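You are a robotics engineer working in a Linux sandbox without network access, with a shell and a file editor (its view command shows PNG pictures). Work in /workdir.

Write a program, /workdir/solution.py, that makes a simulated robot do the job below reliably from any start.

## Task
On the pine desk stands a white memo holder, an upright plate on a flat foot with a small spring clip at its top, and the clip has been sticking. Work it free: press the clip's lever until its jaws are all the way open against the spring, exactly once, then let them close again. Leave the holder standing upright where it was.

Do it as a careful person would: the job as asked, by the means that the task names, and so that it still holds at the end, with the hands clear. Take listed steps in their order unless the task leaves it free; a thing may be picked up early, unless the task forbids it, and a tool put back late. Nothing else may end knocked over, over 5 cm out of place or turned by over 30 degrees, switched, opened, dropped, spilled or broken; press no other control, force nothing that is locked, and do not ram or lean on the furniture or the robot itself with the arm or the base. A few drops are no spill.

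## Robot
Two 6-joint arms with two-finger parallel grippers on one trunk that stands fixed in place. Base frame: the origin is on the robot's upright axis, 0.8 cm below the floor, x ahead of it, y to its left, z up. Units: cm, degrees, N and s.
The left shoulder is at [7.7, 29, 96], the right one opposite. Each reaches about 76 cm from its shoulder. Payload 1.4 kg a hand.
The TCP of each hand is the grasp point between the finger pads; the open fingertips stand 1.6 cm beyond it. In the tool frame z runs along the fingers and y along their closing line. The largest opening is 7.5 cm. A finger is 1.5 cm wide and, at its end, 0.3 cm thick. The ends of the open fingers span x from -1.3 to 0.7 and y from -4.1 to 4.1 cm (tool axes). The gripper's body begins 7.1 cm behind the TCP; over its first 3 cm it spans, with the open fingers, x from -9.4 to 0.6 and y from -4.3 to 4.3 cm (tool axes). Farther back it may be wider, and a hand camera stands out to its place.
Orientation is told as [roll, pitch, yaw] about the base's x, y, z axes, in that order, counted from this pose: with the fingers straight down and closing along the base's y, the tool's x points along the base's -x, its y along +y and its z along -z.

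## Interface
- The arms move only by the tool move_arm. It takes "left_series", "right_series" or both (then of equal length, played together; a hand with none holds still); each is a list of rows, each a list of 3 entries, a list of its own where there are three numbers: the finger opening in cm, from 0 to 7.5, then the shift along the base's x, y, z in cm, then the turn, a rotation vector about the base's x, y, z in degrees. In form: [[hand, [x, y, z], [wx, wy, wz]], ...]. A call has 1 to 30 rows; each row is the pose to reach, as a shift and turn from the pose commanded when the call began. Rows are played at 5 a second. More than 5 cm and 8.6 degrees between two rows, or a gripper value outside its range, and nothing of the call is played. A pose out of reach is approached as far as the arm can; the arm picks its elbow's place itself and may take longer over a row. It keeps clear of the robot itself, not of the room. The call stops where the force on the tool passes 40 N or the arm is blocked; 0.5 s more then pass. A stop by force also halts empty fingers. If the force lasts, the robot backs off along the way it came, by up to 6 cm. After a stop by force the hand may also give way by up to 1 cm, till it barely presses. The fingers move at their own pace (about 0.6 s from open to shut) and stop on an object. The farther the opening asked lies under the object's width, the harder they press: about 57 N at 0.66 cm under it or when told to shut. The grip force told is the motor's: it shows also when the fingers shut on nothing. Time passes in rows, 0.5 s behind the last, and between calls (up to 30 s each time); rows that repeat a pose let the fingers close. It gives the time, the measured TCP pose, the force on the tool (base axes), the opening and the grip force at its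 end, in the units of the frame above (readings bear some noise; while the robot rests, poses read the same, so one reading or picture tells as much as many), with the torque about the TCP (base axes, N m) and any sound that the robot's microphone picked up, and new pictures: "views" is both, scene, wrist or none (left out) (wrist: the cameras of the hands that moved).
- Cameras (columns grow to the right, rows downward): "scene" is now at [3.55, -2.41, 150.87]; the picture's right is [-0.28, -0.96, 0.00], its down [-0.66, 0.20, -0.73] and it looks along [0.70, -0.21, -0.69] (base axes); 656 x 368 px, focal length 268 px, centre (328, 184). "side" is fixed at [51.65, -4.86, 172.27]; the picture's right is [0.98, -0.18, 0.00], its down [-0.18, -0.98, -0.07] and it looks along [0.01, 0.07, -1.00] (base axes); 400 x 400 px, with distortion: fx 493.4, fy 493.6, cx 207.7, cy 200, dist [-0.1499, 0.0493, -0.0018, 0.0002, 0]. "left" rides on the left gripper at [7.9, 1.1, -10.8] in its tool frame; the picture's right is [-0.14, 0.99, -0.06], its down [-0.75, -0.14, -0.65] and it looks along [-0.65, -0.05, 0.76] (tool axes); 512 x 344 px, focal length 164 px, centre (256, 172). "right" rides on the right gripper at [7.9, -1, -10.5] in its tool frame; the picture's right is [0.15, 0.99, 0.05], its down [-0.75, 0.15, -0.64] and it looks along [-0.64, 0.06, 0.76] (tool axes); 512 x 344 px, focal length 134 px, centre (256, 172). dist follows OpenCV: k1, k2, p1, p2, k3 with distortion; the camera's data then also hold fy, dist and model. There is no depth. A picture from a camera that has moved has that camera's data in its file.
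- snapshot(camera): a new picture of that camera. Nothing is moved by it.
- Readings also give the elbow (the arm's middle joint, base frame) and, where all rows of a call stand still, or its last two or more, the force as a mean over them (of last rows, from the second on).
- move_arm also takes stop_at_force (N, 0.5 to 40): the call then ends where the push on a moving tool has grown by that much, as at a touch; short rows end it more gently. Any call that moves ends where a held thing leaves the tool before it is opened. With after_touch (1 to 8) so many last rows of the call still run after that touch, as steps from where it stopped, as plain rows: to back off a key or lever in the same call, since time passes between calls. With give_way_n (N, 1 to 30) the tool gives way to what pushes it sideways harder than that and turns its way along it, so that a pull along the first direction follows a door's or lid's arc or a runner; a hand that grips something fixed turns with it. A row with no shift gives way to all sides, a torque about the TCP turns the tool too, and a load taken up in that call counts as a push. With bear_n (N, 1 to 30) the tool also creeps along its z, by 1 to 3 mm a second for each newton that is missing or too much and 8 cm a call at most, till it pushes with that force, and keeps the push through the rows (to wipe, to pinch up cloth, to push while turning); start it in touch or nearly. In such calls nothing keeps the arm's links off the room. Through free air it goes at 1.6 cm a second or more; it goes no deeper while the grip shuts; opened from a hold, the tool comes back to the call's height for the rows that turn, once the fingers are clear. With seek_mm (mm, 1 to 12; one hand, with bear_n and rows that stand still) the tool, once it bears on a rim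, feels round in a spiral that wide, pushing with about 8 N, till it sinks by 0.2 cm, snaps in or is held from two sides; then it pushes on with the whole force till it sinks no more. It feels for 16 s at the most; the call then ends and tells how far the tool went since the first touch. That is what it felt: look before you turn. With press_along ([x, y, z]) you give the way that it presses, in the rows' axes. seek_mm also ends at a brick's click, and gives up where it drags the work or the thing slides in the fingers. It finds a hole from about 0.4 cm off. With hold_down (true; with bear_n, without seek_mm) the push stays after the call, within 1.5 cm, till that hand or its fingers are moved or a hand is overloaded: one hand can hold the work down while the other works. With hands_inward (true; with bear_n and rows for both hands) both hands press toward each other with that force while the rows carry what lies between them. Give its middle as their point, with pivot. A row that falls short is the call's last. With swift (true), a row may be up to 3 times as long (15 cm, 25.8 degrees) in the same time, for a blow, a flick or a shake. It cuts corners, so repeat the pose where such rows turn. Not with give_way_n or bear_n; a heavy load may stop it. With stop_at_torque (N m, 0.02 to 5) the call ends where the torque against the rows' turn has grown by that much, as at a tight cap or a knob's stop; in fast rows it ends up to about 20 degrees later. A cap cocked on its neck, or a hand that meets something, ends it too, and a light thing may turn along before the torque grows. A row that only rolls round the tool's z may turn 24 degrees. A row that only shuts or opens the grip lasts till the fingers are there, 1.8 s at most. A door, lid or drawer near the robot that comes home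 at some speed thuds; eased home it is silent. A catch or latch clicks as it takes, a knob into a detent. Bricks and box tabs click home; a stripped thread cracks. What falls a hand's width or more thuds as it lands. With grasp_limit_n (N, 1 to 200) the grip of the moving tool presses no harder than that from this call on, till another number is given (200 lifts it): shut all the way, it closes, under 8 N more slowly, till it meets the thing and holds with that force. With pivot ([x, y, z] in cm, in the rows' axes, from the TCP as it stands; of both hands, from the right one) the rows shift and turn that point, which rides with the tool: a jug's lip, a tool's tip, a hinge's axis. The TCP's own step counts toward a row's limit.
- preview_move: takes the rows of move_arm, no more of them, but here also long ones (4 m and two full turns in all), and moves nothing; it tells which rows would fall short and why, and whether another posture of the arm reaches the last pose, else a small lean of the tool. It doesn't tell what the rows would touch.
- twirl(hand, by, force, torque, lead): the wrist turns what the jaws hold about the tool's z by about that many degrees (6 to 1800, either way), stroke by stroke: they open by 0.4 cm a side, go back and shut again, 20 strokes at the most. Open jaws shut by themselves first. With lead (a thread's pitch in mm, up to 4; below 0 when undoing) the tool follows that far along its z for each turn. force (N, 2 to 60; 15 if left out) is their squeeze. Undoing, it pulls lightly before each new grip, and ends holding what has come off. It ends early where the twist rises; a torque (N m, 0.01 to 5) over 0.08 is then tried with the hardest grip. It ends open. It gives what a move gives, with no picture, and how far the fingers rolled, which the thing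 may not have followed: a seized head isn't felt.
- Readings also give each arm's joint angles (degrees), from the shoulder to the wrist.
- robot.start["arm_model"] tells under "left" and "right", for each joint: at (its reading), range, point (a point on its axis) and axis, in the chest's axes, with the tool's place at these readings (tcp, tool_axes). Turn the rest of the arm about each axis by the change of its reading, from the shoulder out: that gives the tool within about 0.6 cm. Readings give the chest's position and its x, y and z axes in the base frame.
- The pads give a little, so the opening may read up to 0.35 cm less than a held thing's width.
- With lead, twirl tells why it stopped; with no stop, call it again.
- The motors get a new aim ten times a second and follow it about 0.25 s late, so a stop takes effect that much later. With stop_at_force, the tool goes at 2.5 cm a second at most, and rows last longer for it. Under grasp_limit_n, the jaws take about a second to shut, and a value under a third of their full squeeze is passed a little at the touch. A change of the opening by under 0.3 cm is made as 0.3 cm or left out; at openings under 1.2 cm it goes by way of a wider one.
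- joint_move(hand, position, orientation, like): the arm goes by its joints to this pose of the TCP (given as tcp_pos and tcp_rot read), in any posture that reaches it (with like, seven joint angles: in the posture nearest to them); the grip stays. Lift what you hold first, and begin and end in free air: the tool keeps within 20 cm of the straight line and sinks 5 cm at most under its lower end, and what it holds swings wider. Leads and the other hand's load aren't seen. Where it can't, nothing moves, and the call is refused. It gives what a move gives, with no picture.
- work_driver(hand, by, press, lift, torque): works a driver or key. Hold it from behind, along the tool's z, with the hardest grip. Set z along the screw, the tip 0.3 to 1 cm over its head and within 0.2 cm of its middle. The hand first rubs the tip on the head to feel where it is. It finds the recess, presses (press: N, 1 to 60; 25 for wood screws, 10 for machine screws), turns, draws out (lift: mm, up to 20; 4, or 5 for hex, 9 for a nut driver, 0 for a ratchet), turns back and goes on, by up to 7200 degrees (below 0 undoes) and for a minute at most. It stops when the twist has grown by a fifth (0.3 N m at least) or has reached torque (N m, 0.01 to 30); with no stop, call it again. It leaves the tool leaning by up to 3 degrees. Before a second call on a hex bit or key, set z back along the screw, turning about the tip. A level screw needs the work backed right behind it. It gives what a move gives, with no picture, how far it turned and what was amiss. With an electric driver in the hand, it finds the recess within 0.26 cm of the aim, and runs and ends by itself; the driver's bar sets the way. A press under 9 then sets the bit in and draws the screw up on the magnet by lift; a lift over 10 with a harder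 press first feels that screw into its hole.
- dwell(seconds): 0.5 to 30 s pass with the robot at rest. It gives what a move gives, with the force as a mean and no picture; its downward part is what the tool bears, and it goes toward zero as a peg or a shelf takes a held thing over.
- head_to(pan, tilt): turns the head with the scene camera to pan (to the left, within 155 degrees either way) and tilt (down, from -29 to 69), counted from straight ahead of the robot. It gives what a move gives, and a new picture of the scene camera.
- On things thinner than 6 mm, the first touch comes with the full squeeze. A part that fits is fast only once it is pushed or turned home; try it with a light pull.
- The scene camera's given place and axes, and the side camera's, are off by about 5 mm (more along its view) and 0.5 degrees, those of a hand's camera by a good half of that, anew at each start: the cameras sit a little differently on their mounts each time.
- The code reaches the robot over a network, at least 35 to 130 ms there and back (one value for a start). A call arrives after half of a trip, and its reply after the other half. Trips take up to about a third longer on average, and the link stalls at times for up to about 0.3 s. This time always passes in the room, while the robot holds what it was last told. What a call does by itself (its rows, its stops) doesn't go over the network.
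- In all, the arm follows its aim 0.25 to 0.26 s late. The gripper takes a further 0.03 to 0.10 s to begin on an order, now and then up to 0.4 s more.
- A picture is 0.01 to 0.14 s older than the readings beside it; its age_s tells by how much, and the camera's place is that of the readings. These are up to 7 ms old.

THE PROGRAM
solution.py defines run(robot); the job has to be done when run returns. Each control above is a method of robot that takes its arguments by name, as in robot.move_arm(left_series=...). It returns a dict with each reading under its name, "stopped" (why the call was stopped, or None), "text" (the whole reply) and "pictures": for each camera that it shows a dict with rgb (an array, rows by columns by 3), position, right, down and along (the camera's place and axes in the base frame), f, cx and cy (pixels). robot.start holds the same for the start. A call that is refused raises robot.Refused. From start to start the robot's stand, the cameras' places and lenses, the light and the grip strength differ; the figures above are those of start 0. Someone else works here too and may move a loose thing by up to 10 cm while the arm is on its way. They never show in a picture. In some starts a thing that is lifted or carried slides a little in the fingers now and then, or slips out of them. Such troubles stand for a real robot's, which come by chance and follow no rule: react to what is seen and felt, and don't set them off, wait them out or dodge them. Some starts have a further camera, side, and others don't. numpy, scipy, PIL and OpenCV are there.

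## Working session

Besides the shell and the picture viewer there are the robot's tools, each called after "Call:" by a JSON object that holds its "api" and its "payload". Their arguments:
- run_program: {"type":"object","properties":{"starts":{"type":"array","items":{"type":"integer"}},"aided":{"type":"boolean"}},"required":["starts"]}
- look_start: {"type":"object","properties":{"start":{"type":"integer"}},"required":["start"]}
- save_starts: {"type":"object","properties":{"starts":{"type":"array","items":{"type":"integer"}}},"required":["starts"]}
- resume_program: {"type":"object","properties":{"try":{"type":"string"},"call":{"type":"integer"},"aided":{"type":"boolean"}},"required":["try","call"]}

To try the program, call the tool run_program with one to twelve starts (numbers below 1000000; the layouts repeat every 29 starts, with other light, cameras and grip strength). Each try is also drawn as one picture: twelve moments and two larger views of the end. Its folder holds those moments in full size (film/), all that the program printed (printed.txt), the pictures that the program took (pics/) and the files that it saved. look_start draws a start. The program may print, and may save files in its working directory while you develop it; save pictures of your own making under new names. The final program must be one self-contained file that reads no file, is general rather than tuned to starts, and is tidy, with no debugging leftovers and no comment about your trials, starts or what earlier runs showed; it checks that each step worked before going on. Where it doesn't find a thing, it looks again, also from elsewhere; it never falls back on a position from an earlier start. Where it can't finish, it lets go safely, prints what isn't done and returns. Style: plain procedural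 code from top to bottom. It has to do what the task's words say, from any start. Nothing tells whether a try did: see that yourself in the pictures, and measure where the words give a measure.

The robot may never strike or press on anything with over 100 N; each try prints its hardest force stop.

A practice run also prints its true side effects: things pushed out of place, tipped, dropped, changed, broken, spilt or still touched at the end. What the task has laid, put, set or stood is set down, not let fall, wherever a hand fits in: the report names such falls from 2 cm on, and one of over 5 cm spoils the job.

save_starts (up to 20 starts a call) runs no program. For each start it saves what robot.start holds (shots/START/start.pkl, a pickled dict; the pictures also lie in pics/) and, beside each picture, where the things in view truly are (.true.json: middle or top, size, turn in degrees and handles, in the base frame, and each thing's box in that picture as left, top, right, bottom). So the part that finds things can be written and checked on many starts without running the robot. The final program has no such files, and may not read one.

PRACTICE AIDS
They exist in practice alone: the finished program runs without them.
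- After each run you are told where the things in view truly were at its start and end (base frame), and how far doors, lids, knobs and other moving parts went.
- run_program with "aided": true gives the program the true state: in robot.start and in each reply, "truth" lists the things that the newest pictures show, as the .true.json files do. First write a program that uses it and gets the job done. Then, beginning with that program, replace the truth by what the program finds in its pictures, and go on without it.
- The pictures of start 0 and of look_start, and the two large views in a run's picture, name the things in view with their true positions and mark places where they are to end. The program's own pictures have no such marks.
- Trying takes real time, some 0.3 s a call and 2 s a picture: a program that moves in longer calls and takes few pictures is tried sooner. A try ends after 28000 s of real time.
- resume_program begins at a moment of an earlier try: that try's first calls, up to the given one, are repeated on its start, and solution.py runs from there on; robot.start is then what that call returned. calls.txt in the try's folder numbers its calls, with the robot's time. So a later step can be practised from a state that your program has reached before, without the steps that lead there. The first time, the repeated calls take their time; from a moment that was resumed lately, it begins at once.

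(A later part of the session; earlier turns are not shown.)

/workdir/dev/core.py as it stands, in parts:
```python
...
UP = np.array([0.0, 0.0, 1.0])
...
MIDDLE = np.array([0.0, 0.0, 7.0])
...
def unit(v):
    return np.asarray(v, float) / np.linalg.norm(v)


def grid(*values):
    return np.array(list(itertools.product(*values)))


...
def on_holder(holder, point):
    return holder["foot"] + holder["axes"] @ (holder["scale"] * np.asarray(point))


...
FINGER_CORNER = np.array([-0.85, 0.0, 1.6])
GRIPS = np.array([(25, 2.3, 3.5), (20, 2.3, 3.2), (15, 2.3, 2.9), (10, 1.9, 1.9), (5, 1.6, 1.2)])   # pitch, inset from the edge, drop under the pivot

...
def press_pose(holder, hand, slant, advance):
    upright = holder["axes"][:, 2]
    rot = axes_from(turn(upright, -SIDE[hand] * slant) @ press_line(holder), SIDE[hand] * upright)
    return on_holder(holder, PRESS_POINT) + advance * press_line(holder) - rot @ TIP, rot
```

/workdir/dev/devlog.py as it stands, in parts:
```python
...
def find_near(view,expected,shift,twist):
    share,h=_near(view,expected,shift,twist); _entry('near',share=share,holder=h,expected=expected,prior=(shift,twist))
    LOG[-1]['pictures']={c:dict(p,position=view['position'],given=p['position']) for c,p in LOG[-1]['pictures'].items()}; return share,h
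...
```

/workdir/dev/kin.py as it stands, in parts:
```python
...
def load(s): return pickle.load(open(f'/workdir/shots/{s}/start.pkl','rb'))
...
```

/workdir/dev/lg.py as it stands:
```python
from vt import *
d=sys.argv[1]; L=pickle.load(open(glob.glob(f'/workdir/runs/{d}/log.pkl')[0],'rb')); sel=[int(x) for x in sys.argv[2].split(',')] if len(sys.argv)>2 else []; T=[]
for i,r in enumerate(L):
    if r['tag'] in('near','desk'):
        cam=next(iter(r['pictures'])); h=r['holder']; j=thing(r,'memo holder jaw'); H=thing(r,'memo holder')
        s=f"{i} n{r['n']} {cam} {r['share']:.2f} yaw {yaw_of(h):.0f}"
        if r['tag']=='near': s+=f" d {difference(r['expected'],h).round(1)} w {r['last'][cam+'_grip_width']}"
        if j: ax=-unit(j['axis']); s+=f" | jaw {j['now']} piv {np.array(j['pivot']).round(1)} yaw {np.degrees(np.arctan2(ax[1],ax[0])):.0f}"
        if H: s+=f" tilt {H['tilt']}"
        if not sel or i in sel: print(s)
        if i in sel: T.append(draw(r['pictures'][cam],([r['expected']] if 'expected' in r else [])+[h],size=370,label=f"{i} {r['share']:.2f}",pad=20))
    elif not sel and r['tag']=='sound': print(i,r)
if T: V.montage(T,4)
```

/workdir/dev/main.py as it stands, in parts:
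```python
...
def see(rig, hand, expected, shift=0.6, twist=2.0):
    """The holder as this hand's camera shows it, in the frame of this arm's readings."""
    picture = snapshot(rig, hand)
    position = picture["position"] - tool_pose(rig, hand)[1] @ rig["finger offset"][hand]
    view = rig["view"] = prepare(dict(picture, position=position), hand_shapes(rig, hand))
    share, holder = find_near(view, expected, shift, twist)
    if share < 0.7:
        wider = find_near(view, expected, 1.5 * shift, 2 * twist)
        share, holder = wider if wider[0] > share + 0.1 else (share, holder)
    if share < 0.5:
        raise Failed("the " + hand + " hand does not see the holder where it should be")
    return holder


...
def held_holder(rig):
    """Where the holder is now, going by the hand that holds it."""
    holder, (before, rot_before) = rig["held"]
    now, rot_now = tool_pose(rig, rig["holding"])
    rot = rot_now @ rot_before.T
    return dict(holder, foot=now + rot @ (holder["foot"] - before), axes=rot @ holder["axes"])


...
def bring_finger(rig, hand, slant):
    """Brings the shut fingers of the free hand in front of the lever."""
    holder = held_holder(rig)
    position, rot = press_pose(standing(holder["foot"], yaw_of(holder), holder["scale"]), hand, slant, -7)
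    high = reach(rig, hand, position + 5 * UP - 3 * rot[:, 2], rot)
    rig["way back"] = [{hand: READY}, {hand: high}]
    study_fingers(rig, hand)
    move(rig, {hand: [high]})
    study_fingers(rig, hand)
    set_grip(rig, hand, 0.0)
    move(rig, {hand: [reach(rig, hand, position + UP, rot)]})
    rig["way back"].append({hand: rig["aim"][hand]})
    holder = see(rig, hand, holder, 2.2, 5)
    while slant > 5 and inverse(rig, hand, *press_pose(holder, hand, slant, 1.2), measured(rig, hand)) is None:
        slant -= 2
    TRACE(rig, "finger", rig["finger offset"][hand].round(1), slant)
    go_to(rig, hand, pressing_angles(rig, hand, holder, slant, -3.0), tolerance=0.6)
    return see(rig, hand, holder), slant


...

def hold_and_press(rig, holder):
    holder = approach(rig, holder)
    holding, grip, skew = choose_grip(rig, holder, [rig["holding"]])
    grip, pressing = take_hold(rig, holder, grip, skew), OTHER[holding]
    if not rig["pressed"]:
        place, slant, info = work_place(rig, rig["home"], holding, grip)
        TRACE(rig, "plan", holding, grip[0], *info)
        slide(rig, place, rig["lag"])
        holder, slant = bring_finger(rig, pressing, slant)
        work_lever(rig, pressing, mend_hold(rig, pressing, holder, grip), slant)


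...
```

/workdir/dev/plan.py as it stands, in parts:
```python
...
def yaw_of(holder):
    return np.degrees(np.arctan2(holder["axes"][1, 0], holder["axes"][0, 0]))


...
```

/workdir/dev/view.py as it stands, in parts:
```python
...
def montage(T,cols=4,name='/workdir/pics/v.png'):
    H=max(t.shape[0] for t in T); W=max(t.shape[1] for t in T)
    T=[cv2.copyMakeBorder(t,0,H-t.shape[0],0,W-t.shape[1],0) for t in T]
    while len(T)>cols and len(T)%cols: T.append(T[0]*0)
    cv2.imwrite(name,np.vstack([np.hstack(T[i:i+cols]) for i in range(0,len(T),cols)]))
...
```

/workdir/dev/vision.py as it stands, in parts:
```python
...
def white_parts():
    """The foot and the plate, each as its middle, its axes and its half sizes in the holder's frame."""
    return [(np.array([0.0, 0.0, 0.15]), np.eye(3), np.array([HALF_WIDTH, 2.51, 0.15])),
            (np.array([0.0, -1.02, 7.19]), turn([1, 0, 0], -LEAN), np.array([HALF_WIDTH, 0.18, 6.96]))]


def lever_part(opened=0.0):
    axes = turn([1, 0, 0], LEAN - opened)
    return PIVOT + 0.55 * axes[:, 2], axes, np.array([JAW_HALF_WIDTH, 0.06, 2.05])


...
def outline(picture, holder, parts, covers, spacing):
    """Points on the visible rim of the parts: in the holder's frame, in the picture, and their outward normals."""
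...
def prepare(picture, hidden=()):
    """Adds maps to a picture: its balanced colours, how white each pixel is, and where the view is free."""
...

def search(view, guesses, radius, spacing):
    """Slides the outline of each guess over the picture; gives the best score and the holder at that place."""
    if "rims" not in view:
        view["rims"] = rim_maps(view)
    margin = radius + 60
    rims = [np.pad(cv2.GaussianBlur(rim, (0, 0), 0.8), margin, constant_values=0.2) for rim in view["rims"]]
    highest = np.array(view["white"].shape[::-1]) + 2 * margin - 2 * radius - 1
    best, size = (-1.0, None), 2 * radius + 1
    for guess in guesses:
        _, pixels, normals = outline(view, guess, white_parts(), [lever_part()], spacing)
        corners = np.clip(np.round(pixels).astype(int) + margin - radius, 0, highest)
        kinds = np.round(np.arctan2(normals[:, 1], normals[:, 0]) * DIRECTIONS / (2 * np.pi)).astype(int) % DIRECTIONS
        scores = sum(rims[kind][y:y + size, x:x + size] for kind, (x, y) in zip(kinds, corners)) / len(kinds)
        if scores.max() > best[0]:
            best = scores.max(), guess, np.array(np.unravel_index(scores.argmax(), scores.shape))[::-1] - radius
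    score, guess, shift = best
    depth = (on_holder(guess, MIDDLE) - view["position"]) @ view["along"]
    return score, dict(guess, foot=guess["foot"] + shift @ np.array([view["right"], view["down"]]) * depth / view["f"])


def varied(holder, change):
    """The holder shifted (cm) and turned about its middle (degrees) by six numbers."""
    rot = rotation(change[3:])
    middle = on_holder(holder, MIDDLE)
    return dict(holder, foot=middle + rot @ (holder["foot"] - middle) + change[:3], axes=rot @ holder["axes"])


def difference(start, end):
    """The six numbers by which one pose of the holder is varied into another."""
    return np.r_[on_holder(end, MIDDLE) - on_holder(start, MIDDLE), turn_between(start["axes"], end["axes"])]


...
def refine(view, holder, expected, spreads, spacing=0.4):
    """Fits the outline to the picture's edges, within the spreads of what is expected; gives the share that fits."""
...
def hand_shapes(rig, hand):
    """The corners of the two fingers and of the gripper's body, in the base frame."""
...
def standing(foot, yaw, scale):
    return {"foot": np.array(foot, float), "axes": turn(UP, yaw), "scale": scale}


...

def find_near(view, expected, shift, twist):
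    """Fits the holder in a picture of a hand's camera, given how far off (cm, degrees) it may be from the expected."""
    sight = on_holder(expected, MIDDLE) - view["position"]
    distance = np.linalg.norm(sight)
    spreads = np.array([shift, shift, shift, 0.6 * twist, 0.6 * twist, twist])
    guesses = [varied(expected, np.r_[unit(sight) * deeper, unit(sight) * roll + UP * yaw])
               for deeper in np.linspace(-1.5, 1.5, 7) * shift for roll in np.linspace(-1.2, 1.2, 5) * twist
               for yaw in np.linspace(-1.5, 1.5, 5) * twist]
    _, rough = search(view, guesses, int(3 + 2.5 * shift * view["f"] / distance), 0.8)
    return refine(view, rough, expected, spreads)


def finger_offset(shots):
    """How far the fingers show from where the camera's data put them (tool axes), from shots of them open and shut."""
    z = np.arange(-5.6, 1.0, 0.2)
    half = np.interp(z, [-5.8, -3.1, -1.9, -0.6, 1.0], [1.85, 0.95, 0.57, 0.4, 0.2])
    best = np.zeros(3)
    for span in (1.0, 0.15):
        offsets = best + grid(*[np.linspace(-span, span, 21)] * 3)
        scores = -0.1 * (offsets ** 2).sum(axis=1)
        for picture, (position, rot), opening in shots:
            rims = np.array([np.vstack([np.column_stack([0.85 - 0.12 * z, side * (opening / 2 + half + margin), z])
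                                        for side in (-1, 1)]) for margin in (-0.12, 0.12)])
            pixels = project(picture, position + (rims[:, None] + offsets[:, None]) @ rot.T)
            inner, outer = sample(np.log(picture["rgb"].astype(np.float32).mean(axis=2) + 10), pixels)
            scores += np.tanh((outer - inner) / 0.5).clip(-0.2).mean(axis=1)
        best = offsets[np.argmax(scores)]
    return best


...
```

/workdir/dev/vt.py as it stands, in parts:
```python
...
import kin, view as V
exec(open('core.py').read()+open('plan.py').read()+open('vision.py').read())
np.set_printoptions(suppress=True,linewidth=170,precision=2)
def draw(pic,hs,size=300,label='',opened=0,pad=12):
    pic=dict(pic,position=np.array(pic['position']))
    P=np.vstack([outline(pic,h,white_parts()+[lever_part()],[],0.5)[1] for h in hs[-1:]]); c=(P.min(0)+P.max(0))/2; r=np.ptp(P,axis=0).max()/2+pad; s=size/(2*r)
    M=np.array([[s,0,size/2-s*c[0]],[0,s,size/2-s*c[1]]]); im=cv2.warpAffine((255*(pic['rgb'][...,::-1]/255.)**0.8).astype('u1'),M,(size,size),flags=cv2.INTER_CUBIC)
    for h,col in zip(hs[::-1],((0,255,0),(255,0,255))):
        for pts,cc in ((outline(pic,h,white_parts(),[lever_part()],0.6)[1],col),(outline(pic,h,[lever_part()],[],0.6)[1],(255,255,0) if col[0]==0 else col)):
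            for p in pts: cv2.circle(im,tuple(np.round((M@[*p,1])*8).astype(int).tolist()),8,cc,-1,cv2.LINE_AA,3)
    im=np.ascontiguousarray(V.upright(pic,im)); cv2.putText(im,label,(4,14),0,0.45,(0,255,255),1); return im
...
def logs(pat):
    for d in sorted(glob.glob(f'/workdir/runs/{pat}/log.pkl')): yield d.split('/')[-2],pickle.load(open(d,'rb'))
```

```bash
cd /workdir/dev && python lg.py 024_start67 | grep right | head -5 | cut -c1-150; python - <<'E'
from vt import *
for name,L in logs('02[1-4]*'):
    E=[e for e in L if e['tag']=='near' and e['prior'][0]>2]
    B={}
    for e in E: B.setdefault(e['n'],[]).append(e)
    print(name[9:],' | '.join(next(iter(b[0]['pictures']))[0]+' '+'/'.join('%.2f'%e['share'] for e in b)+' '+str(difference(b[0]['expected'],max(b,key=lambda e:e['share'])['holder']).round(0).astype(int)) for b in list(B.values())[-2:]))
E
```

```text
28 n35 right 0.28 yaw -78 d [ 3.4  3.9  2.5 -0.   0.2 -6.3] w 0.0 | jaw -0.0 piv [69.4  3.6 88.8] yaw -71 tilt 0
29 n35 right 0.32 yaw -80 d [ 3.7  4.7  2.8  2.   4.2 -8.3] w 0.0 | jaw -0.0 piv [69.4  3.6 88.8] yaw -71 tilt 0
73 n84 right 0.33 yaw -74 d [ 3.4  3.4  3.6  0.6  0.2 -4.9] w 0.0 | jaw -0.0 piv [70.1  3.6 88.9] yaw -68 tilt 1
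74 n84 right 0.53 yaw -69 d [-0.1 -0.9 -4.5  2.4 12.5 -0.4] w 0.0 | jaw -0.0 piv [70.1  3.6 88.9] yaw -68 tilt 1
77 n86 right 0.83 yaw -70 d [ 0.7 -0.1  0.2  0.6  0.5 -0. ] w 0.0 | jaw -0.0 piv [70.1  3.6 88.9] yaw -68 tilt 1
26 l 0.87 [-2 -2  4  0 -1  1] | r 0.48/0.77 [-2  0 -4  2  9 -2]
27 l 0.96 [ 0  0  1  0 -1  1] | r 0.82 [ 2  1 -4 -2  6 -2]
30 l 0.95 [ 1  0 -2  1  2  2] | r 0.77 [ 0  2  1 -1 -3  1]
5 l 0.99 [ 1 -3  2 -2 -3 -2] | r 0.84 [ 0  2 -2  0  3 -1]
54 l 0.96 [-2  2  0 -3  3  4] | r 0.84 [ 1  0  1  0 -7 -1]
12 l 0.90 [ 3 -3  2  1 -4 -1] | l 0.89 [ 3 -3  3  2 -4 -1]
14 l 0.99 [ 3 -1  0  0 -3  0] | r 0.89 [ 0  2  0  0  1 -4]
23 l 0.67/0.77 [ 3 -1 -4 -4 -4 11] | r 0.59/0.83 [ 0  3  2  7 -8 -1]
24 l 0.98 [ 0  0 -1  1  0 -1] | r 0.85 [-1  2  0 -2  0 -1]
4 l 0.93 [ 2  1 -4  0  2  2] | r 0.79 [ 0  3  1  0 -4 -3]
8 l 0.97 [-1  0  1 -2 -2  1] | r 0.86 [ 1 -1  0  0  0  4]
12 l 0.97 [ 1 -2  3  0 -7 -2] | r 0.86 [ 0  1 -2 -2  6 -2]
23 l 0.88 [ 0 -2 -1 -7 -1  4] | r 0.61/0.82 [ 0  0  3  7 -7  0]
4 l 0.96 [ 0  2 -2  0  2  2] | r 0.82 [ 0  1  1  0 -2  0]
5 l 0.96 [-1 -3  2 -2 -3 -2] | r 0.79 [ 1  1 -2  0  3 -1]
8 l 0.96 [ 0  0  0 -2 -2  0] | r 0.88 [1 0 0 0 0 0]
60 l 0.97 [-2  0  0 -1  0 -1] | r 0.84 [ 1  0  0  0  1 -2]
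64 l 0.97 [ 0  0  0  0 -1  1] | r 0.77 [ 0  1  1 -1 -1 -2]
65 l 0.91 [-1 -2  2 -2  0  2] | r 0.83 [ 0  0  1  4 -1 -1]
67 l 1.00 [ 3  0  3 -2 -5 -2] | r 0.33/0.53 [ 0 -1 -4  2 12  0]
68 l 0.98 [ 0  0  1  0 -2  0] | r 0.84 [-1  0  3  1 -1 -1]
69 l 0.83 [ 0  0 -1  3  2  0] | r 0.75 [-1  1  1 -1  0 -2]
71 l 0.95 [-1  0  0  0  0  2] | r 0.85 [ 0  0  0 -1 -1  0]
73 l 0.97 [ 1  1  0 -2  0 -1] | r 0.91 [ 1  0  0  0 -2  0]
74 l 0.99 [-1 -3  3 -2 -4 -2] | r 0.89 [ 1  1 -2  1  4 -3]
```

```bash
cd /workdir/dev && python lg.py 024_start67 28,29,74,77 | cut -c1-50
```

```text
28 n35 right 0.28 yaw -78 d [ 3.4  3.9  2.5 -0.   
29 n35 right 0.32 yaw -80 d [ 3.7  4.7  2.8  2.   
74 n84 right 0.53 yaw -69 d [-0.1 -0.9 -4.5  2.4 1
77 n86 right 0.83 yaw -70 d [ 0.7 -0.1  0.2  0.6  
```

View /workdir/pics/v.png

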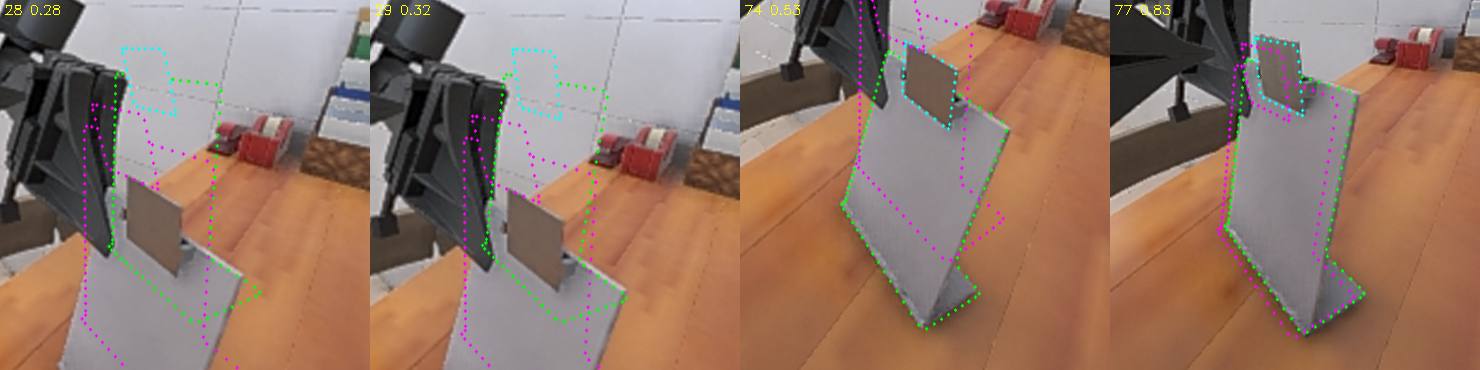

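```bash
cd /workdir/dev && cat > mc.py <<'E'
from vt import *
from multiprocessing import Pool
D=[]
for name,L in logs('02[1-4]*'):
    B={}
    for e in L:
        if e['tag']=='near' and e['prior'][0]>2: B.setdefault(e['n'],[]).append(e)
    for b in list(B.values())[-2:]:
        e=max(b,key=lambda e:e['share']); cam=next(iter(e['pictures']))
        if e['share']>0.5: D.append((name,cam,e['pictures'][cam],hand_shapes({'reply':e['last']},cam),e['holder']))
def old(view,ex,shift,twist):
    s,h=find_near(view,ex,shift,twist)
    if s<0.7:
        w=find_near(view,ex,1.5*shift,2*twist); s,h=w if w[0]>s+0.1 else (s,h)
    return s,h
def near2(view,expected,shift,twist,nod):
    sight = on_holder(expected, MIDDLE) - view["position"]
    spreads = np.array([shift, shift, shift, 0.6 * twist, 0.6 * twist, twist])
    guesses = [varied(expected, np.r_[unit(sight) * deeper, unit(sight) * roll + UP * yaw+unit(np.cross(sight,UP))*nod*twist])
               for deeper in np.linspace(-1.5, 1.5, 7) * shift for roll in np.linspace(-1.2, 1.2, 7) * twist
               for yaw in np.linspace(-1.2, 1.2, 5) * twist]
    _, rough = search(view, guesses, int(3 + 2.5 * shift * view["f"] / np.linalg.norm(sight)), 0.8)
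    return refine(view, refine(view, rough, expected, spreads)[1], expected, spreads)
def new(view,ex,shift,twist):
    s,h=near2(view,ex,shift,twist,0)
    for nod in (0,-0.7,0.7):
        if s<0.7:
            w=near2(view,ex,1.5*shift,2*twist,nod); s,h=w if w[0]>s+0.1 else (s,h)
    return s,h
def job(i):
    cv2.setNumThreads(1); name,cam,pic,hid,h=D[i]; view=prepare(pic,hid); rng=np.random.default_rng(i); R=[]
    h=refine(view,h,h,np.array([2,2,2,5,5,5.]))[1]
    for k in range(3):
        ex=varied(h,rng.normal(size=6)*[2,2,2,4,4,4])
        for f in (old,new):
            t=time.time(); s,g=f(view,ex,2.2,5); d=difference(h,g); R.append((s,np.linalg.norm(d[:3]),np.linalg.norm(d[3:]),time.time()-t))
    return R
if __name__=='__main__':
    with Pool(2) as p: R=np.array(p.map(job,range(len(D)))).reshape(-1,2,4)
    for k,n in enumerate(('old','new')):
        r=R[:,k]; bad=(r[:,1]>1)|(r[:,2]>4); print(n,len(r),'rejected',(r[:,0]<0.5).sum(),'wrong accepted',(bad&(r[:,0]>=0.5)).sum(),'time',r[:,3].mean()); print(r[bad&(r[:,0]>=0.5),:3].round(2).tolist())
E
OMP_NUM_THREADS=1 python mc.py
```

```text
old 150 rejected 3 wrong accepted 16 time 0.1745413049062093
[[0.84, 1.66, 3.97], [0.6, 2.54, 10.76], [0.82, 1.05, 5.61], [0.83, 0.76, 6.09], [0.93, 2.42, 6.18], [0.82, 1.23, 12.13], [0.61, 0.4, 7.81], [0.54, 6.04, 0.75], [0.85, 0.6, 7.79], [0.59, 1.34, 5.78], [0.72, 0.8, 5.28], [0.86, 0.27, 4.0], [0.74, 3.85, 6.57], [0.78, 3.25, 7.89], [0.64, 2.55, 8.47], [0.54, 2.17, 3.8]]
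new 150 rejected 2 wrong accepted 12 time 0.19724465370178224
[[0.86, 1.33, 3.33], [0.74, 1.92, 6.41], [0.81, 1.43, 3.84], [0.82, 1.05, 5.7], [0.7, 0.55, 4.25], [0.84, 0.74, 6.09], [0.94, 2.43, 6.22], [0.83, 1.26, 12.14], [0.85, 0.65, 7.72], [0.71, 0.79, 5.43], [0.74, 3.87, 6.59], [0.78, 3.24, 7.81]]
```

```bash
cd /workdir/dev && python - <<'E'
s=open('mc.py').read()
s=s.replace("if e['share']>0.5: D","if e['share']>0.5 and cam==sys.argv[1]: D").replace("range(3):\n        ex","range(8):\n        ex").replace("[2,2,2,4,4,4]","[1.7,1.7,2,3,3.5,3]").replace("for f in (old,new)","for f in (old,new,new2)").replace("reshape(-1,2,4)","reshape(-1,3,4)").replace("('old','new')","('old','new','new2')")
s=s.replace("def job(i)",'''def new2(view,ex,shift,twist):
    s,h=near2(view,ex,shift,twist,0)
    if s<0.7:
        w=near2(view,ex,1.5*shift,2*twist,0); s,h=w if w[0]>s+0.1 else (s,h)
    w=near2(view,h,shift,twist,0)
    return w if w[0]>s else (s,h)
def job(i)''')
open('mc.py','w').write(s)
E
OMP_NUM_THREADS=1 python mc.py right; OMP_NUM_THREADS=1 python mc.py left
```

```text
old 192 rejected 4 wrong accepted 10 time 0.15063018972675005
[[0.63, 1.47, 4.61], [0.71, 1.05, 6.19], [0.62, 1.69, 10.44], [0.57, 1.32, 7.54], [0.75, 1.3, 11.64], [0.57, 2.62, 1.27], [0.56, 2.13, 9.4], [0.64, 2.0, 7.96], [0.58, 1.82, 9.35], [0.7, 0.32, 4.24]]
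new 192 rejected 3 wrong accepted 1 time 0.19243168334166208
[[0.76, 0.46, 6.32]]
new2 192 rejected 3 wrong accepted 3 time 0.3509226155777772
[[0.61, 1.69, 10.43], [0.64, 2.0, 7.97], [0.66, 2.15, 9.46]]
old 208 rejected 1 wrong accepted 30 time 0.13874747317570907
[[0.75, 1.62, 9.1], [0.82, 1.32, 3.68], [0.92, 1.04, 1.68], [0.74, 1.64, 8.87], [0.82, 1.2, 3.27], [0.73, 2.38, 6.34], [0.79, 1.51, 6.98], [0.81, 1.91, 5.49], [0.73, 0.76, 4.87], [0.75, 1.37, 6.13], [0.85, 2.29, 6.67], [0.9, 2.47, 5.88], [0.91, 0.39, 4.07], [0.82, 1.06, 0.88], [0.81, 1.17, 0.89], [0.81, 1.0, 0.95], [0.74, 2.76, 5.49], [0.69, 3.56, 6.16], [0.77, 4.55, 9.44], [0.88, 0.72, 8.67], [0.72, 2.6, 6.13], [0.72, 3.45, 7.47], [0.72, 3.23, 7.43], [0.7, 4.08, 5.21], [0.72, 4.0, 5.6], [0.71, 4.15, 9.38], [0.74, 3.79, 6.83], [0.74, 2.27, 3.27], [0.73, 2.43, 6.93], [0.74, 3.5, 5.74]]
new 208 rejected 0 wrong accepted 26 time 0.1735768856910559
[[0.73, 1.88, 6.18], [0.85, 1.26, 3.63], [0.92, 1.06, 1.71], [0.72, 1.81, 6.02], [0.73, 2.37, 6.38], [0.78, 1.5, 6.96], [0.8, 1.89, 5.46], [0.92, 2.5, 5.86], [0.73, 0.75, 4.88], [0.75, 1.37, 6.17], [0.86, 2.28, 6.74], [0.89, 2.47, 5.86], [0.86, 1.32, 5.02], [0.81, 1.08, 0.86], [0.73, 2.78, 5.5], [0.77, 4.62, 9.43], [0.87, 0.73, 8.61], [0.86, 0.32, 4.25], [0.72, 3.46, 7.48], [0.72, 3.24, 7.42], [0.71, 4.07, 5.25], [0.71, 3.97, 5.67], [0.74, 2.88, 5.56], [0.81, 0.42, 5.7], [0.81, 1.9, 4.77], [0.74, 3.48, 5.69]]
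new2 208 rejected 0 wrong accepted 18 time 0.34319594158576083
[[0.73, 1.88, 6.18], [0.85, 1.26, 3.63], [0.87, 1.52, 3.6], [0.81, 1.12, 5.94], [0.8, 1.89, 5.46], [0.92, 2.54, 6.41], [0.74, 0.92, 4.36], [0.75, 1.35, 5.39], [0.86, 2.28, 6.74], [0.89, 2.47, 5.86], [0.74, 2.82, 5.02], [0.82, 5.38, 10.15], [0.88, 0.82, 7.76], [0.74, 2.81, 5.83], [0.74, 2.78, 5.82], [0.74, 3.98, 6.44], [0.66, 3.82, 8.34], [0.74, 2.88, 5.56]]
```

```bash
cd /workdir/dev && cat > mc2.py <<'E'
from mc import *
def job(i):
    cv2.setNumThreads(1); name,cam,pic,hid,h=D[i]; view=prepare(pic,hid); rng=np.random.default_rng(i); R=[]
    s0,h=refine(view,h,h,np.array([2,2,2,5,5,5.]))
    for k in range(8):
        ex=varied(h,rng.normal(size=6)*[1.7,1.7,2,3,3.5,3]); s,g=new(view,ex,2.2,5); d=difference(h,g); R.append((np.linalg.norm(d[:3]),s,g))
    return s0,h,R
if __name__=='__main__':
    with Pool(2) as p: A=p.map(job,range(len(D)))
    T=[]
    for d,(s0,h,R) in zip(D,A):
        n=sum(r[0]>1 for r in R); w=max(R,key=lambda r:r[0])
        if n: T.append(draw(d[2],[w[2],h],size=370,label=f"{d[0]} {s0:.2f} bad {n} {w[0]:.1f} {w[1]:.2f}"))
    V.montage(T,4)
E
OMP_NUM_THREADS=1 python mc2.py left
```

```text
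(no output)
```

View /workdir/pics/v.png

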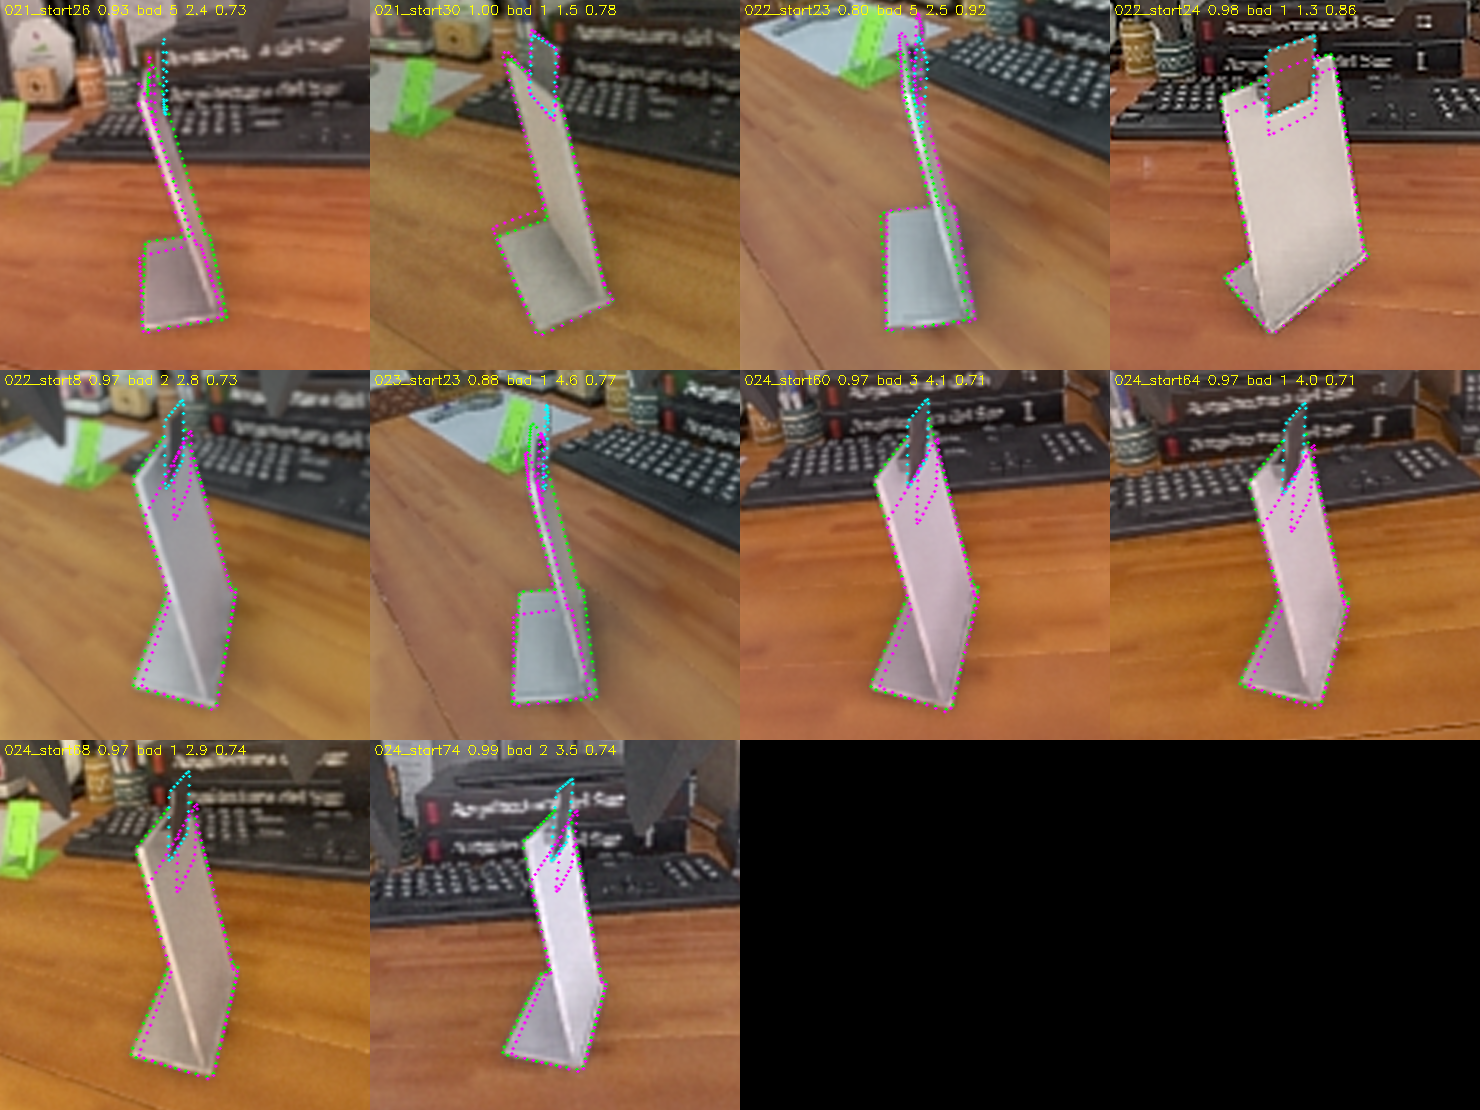

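```bash
cd /workdir/dev && python - <<'E'
v=open('vision.py').read()
a=v.index('def find_near'); b=v.index('def finger_offset')
v=v[:a]+'''def find_near(view, expected, shift, twist):
    """Fits the holder in a picture of a hand's camera, given how far off (cm, degrees) it may be from the expected."""
    sight = on_holder(expected, MIDDLE) - view["position"]
    along, across, best = unit(sight), unit(np.cross(sight, UP)), (0.0, expected)
    for wide, nod in itertools.product((1.0, 1.7), (0.0, -0.9, 0.9)):
        spreads = wide * np.array([shift, shift, shift, 0.6 * twist, 0.6 * twist, twist])
        changes = grid(np.linspace(-1.5, 1.5, 7), np.linspace(-1.2, 1.2, 7), np.linspace(-1.4, 1.4, 5))
        guesses = [varied(expected, wide * np.r_[shift * deep * along, twist * (roll * along + nod * across + yaw * UP)])
                   for deep, roll, yaw in changes]
        holder = search(view, guesses, int(3 + 2.5 * wide * shift * view["f"] / np.linalg.norm(sight)))
        for _ in range(2):
            share, holder = refine(view, holder, expected, spreads)
        if share > best[0] + 0.04 * wide ** 2:
            best = share, holder
        if best[0] > (0.92 if shift > 1 else 0.75):
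            break
    return best


'''+v[b:]
v=v.replace("def search(view, guesses, radius, spacing):","def search(view, guesses, radius):").replace("outline(view, guess, white_parts(), [lever_part()], spacing)","outline(view, guess, white_parts(), [lever_part()], 0.8)").replace("gives the best score and the holder at that place","gives the holder at the place where it matches best").replace("    score, guess, shift = best","    _, guess, shift = best").replace("    return score, dict(guess,","    return dict(guess,")
open('vision.py','w').write(v)
m=open('main.py').read()
m=m.replace('''    if share < 0.7:
        wider = find_near(view, expected, 1.5 * shift, 2 * twist)
        share, holder = wider if wider[0] > share + 0.1 else (share, holder)
''','')
m=m.replace('''    holder = held_holder(rig)
    position, rot = press_pose(standing(holder["foot"], yaw_of(holder), holder["scale"]), hand, slant, -7)
''','''    moved = difference(rig["home"], held_holder(rig))
    holder = varied(rig["home from afar"], moved * [1, 1, 0, 0, 0, 1])
    position, rot = press_pose(holder, hand, slant, -7)
''')
m=m.replace('''def hold_and_press(rig, holder):
''','''def hold_and_press(rig, holder):
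    if not rig["home"]:
        rig["home from afar"] = holder
''')
open('main.py','w').write(m)
c=open('core.py').read()
c=c.replace("(25, 2.3, 3.5), (20, 2.3, 3.2), (15, 2.3, 2.9), (10, 1.9, 1.9), (5, 1.6, 1.2)","(25, 2.5, 3.4), (20, 2.5, 3.2), (15, 2.5, 2.9), (10, 2.0, 1.9), (5, 1.7, 1.2)"); open('core.py','w').write(c)
s=open('mc.py').read()
s=s[:s.index('def old')]+s[s.index('def job'):]
s=s.replace("(old,new,new2)","(find_near,)").replace("reshape(-1,3,4)","reshape(-1,1,4)").replace("('old','new','new2')","('new',)")
open('mc.py','w').write(s)
E
OMP_NUM_THREADS=1 python mc.py right; OMP_NUM_THREADS=1 python mc.py left
cat > replay.py <<'E'
from vt import *
from multiprocessing import Pool
def job(d):
    cv2.setNumThreads(1); L=pickle.load(open(d,'rb')); B={}; R=[]
    for i,e in enumerate(L):
        if e['tag']=='near': B.setdefault(e['n'],[]).append((i,e))
    for b in B.values():
        i,e=b[0]; cam=next(iter(e['pictures'])); o=max([x[1] for x in b],key=lambda e:e['share'])
        s,h=find_near(prepare(e['pictures'][cam],hand_shapes({'reply':e['last']},cam)),e['expected'],*e['prior']); df=difference(o['holder'],h)
        R.append((d.split('/')[-2],i,cam,round(o['share'],2),round(s,2),round(np.linalg.norm(df[:3]),1),round(np.linalg.norm(df[3:]),1)))
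    return R
if __name__=='__main__':
    with Pool(2) as p: R=sum(p.map(job,sorted(glob.glob(f'/workdir/runs/{sys.argv[1]}/log.pkl'))),[])
    print(len(R))
    for r in R:
        if r[5]>0.4 or r[6]>2.5 or r[4]<0.6: print(*r)
E
OMP_NUM_THREADS=1 python replay.py '02[1-4]*'
```

```text
new 192 rejected 3 wrong accepted 2 time 1.021025567005078
[[0.76, 0.46, 6.25], [0.68, 0.34, 4.62]]
new 208 rejected 0 wrong accepted 13 time 0.35183859215332913
[[0.85, 1.33, 3.31], [0.91, 1.03, 1.68], [0.92, 1.06, 1.71], [0.81, 1.92, 5.53], [0.93, 2.43, 6.0], [0.81, 1.5, 4.35], [0.8, 3.16, 3.68], [0.85, 2.27, 6.7], [0.91, 2.46, 5.85], [0.79, 4.82, 9.14], [0.87, 0.73, 8.61], [0.89, 0.31, 4.21], [0.95, 0.25, 4.29]]
602
021_start26 3 left 0.87 0.95 0.3 4.6
021_start26 5 left 0.77 0.92 0.6 3.4
021_start26 69 left 0.92 0.8 0.7 2.4
021_start54 72 left 0.9 0.93 0.9 2.1
022_start12 3 left 0.76 0.98 1.6 4.9
022_start12 9 left 0.86 0.76 0.9 1.4
022_start12 11 left 0.83 0.85 0.8 1.4
022_start12 35 left 0.91 0.99 1.2 3.3
022_start12 37 left 0.82 0.91 0.6 0.2
022_start12 58 left 0.9 0.99 0.9 2.5
022_start12 94 left 0.61 0.49 0.3 3.7
022_start12 98 left 0.27 0.66 0.4 5.5
022_start23 28 left 0.71 0.93 2.0 6.2
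022_start23 31 left 0.71 0.67 2.1 3.3
022_start23 34 left 0.51 0.81 1.9 6.7
022_start23 79 left 0.77 0.89 2.5 6.4
022_start8 5 left 0.7 0.94 0.3 4.8
022_start8 14 left 0.75 0.93 0.3 3.3
024_start64 10 left 0.82 0.88 0.3 2.6
024_start64 14 left 0.73 0.77 0.9 2.5
024_start65 10 left 0.97 0.96 0.7 1.5
024_start65 72 left 0.99 0.86 0.6 2.4
024_start67 28 right 0.32 0.85 9.9 12.1
024_start68 10 left 0.71 0.94 0.4 4.8
024_start73 74 left 0.97 0.83 0.7 2.0
024_start74 12 left 0.94 0.88 0.7 1.3
```

```bash
cd /workdir/dev && python - <<'E'
v=open('vision.py').read()
a=v.index('def find_near'); b=v.index('def finger_offset')
v=v[:a]+'''def find_near(view, expected, shift, twist):
    """Fits the holder in a picture of a hand's camera, given how far off (cm, degrees) it may be from the expected."""
    sight = on_holder(expected, MIDDLE) - view["position"]
    along, across = unit(sight), unit(np.cross(sight, UP))
    spreads = np.array([shift, shift, shift, 0.6 * twist, 0.6 * twist, twist])
    best = refine(view, expected, expected, spreads)
    for wide, nod in itertools.product((1.0, 1.7), (0.0, -0.9, 0.9)):
        if best[0] > (0.94 if wide == 1 or shift > 1 else 0.75):
            break
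        changes = [wide * np.r_[shift * deep * along, twist * (roll * along + nod * across + yaw * UP)]
                   for deep, roll, yaw in grid(np.linspace(-1.5, 1.5, 7), np.linspace(-1.2, 1.2, 7), np.linspace(-1.4, 1.4, 5))]
        radius = int(3 + 2.5 * wide * shift * view["f"] / np.linalg.norm(sight))
        holder = search(view, [varied(expected, change) for change in changes], radius)
        for _ in range(2):
            share, holder = refine(view, holder, expected, wide * spreads)
        if share > best[0] + 0.03 * wide ** 2:
            best = share, holder
    return best


'''+v[b:]
open('vision.py','w').write(v)
E
OMP_NUM_THREADS=1 python replay.py '02[1-4]*'
```

```text
602
021_start26 3 left 0.87 0.95 0.3 4.6
021_start26 5 left 0.77 0.86 1.8 4.1
021_start26 78 left 0.84 0.92 0.5 1.4
021_start54 38 right 0.74 0.78 0.5 1.0
021_start54 72 left 0.9 0.92 0.9 2.1
022_start12 3 left 0.76 0.98 1.6 4.9
022_start12 9 left 0.86 0.78 1.2 1.0
022_start12 11 left 0.83 0.86 0.8 1.4
022_start12 35 left 0.91 0.99 1.2 3.3
022_start12 37 left 0.82 0.91 0.6 0.2
022_start12 58 left 0.9 0.99 0.9 2.5
022_start12 94 left 0.61 0.49 0.3 3.6
022_start12 98 left 0.27 0.66 0.4 5.5
022_start23 28 left 0.71 0.93 2.0 6.2
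022_start23 31 left 0.71 0.67 2.1 3.3
022_start23 34 left 0.51 0.81 1.9 6.7
022_start23 79 left 0.77 0.89 2.5 6.4
022_start8 5 left 0.7 0.94 0.3 4.8
022_start8 14 left 0.75 0.94 0.3 3.3
023_start12 22 left 0.94 0.92 0.7 1.3
023_start12 26 left 0.91 0.93 0.5 1.8
023_start4 24 left 0.82 0.89 0.3 3.3
023_start4 74 left 0.81 0.92 0.2 2.8
024_start60 10 left 0.88 0.96 0.7 3.1
024_start60 73 left 0.78 0.97 0.2 3.8
024_start64 10 left 0.82 0.88 0.3 2.6
024_start64 14 left 0.73 0.93 0.4 4.4
024_start64 73 left 0.82 0.96 0.2 2.6
024_start65 10 left 0.97 0.95 0.1 3.1
024_start67 28 right 0.32 0.85 9.9 12.1
024_start68 10 left 0.71 0.94 0.4 4.8
024_start69 76 left 0.68 0.77 0.6 4.5
```

```bash
cd /workdir/dev && cat > moved.py <<'E'
from vt import *
from multiprocessing import Pool
def job(d):
    cv2.setNumThreads(1); L=pickle.load(open(d,'rb')); B={}; R=[]; rng=np.random.default_rng(len(L)); good=[]
    for i,e in enumerate(L):
        if e['tag']=='near': B.setdefault(e['n'],[]).append((i,e))
    for k,b in enumerate(list(B.values())):
        i,e=b[0]; cam=next(iter(e['pictures'])); view=prepare(e['pictures'][cam],hand_shapes({'reply':e['last']},cam)); s0,h0=find_near(view,e['expected'],*e['prior']); good.append((cam=='left',s0))
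        for _ in range(4 if k<3 else 0):
            a=rng.uniform(0,6.28); r=rng.uniform(3,10); ex=varied(e['expected'],np.array([r*np.cos(a),r*np.sin(a),0,0,0,rng.normal()*8]))
            s,h=find_near(view,ex,*e['prior']); df=difference(h0,h); R.append((k,r,s,np.linalg.norm(df[:3]),np.linalg.norm(df[3:])))
    return R,good
if __name__=='__main__':
    with Pool(2) as p: A=p.map(job,sorted(glob.glob(f'/workdir/runs/{sys.argv[1]}/log.pkl')))
    R=np.array(sum([a[0] for a in A],[])); G=np.array(sum([a[1] for a in A],[]))
    print('true left',np.sort(G[G[:,0]==1,1])[:10],'right',np.sort(G[G[:,0]==0,1])[:10])
    for k in range(3):
        r=R[R[:,0]==k]; bad=r[:,3]>1.5; print(k,len(r),'found',(~bad).sum(),'wrong: share/err',[(round(a,2),round(b)) for a,b in sorted(r[bad][:,2:4].tolist())[::-1][:16]])
E
OMP_NUM_THREADS=1 python moved.py '02[34]*'
```

```text
true left [0.72 0.76 0.77 0.77 0.77 0.79 0.79 0.79 0.8  0.8 ] right [0.68 0.69 0.69 0.7  0.7  0.7  0.71 0.71 0.71 0.72]
0 56 found 49 wrong: share/err [(0.76, 4), (0.59, 7), (0.47, 6), (0.44, 2), (0.33, 6), (0.3, 6), (0.2, 8)]
1 56 found 30 wrong: share/err [(0.75, 3), (0.75, 4), (0.73, 7), (0.7, 7), (0.65, 2), (0.63, 4), (0.62, 3), (0.6, 6), (0.58, 6), (0.51, 5), (0.5, 6), (0.5, 2), (0.48, 8), (0.42, 3), (0.39, 7), (0.36, 9)]
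2 56 found 4 wrong: share/err [(0.83, 8), (0.69, 6), (0.68, 8), (0.66, 8), (0.66, 6), (0.64, 5), (0.63, 3), (0.6, 7), (0.58, 4), (0.57, 8), (0.57, 4), (0.57, 8), (0.56, 7), (0.55, 3), (0.53, 5), (0.49, 7)]
```

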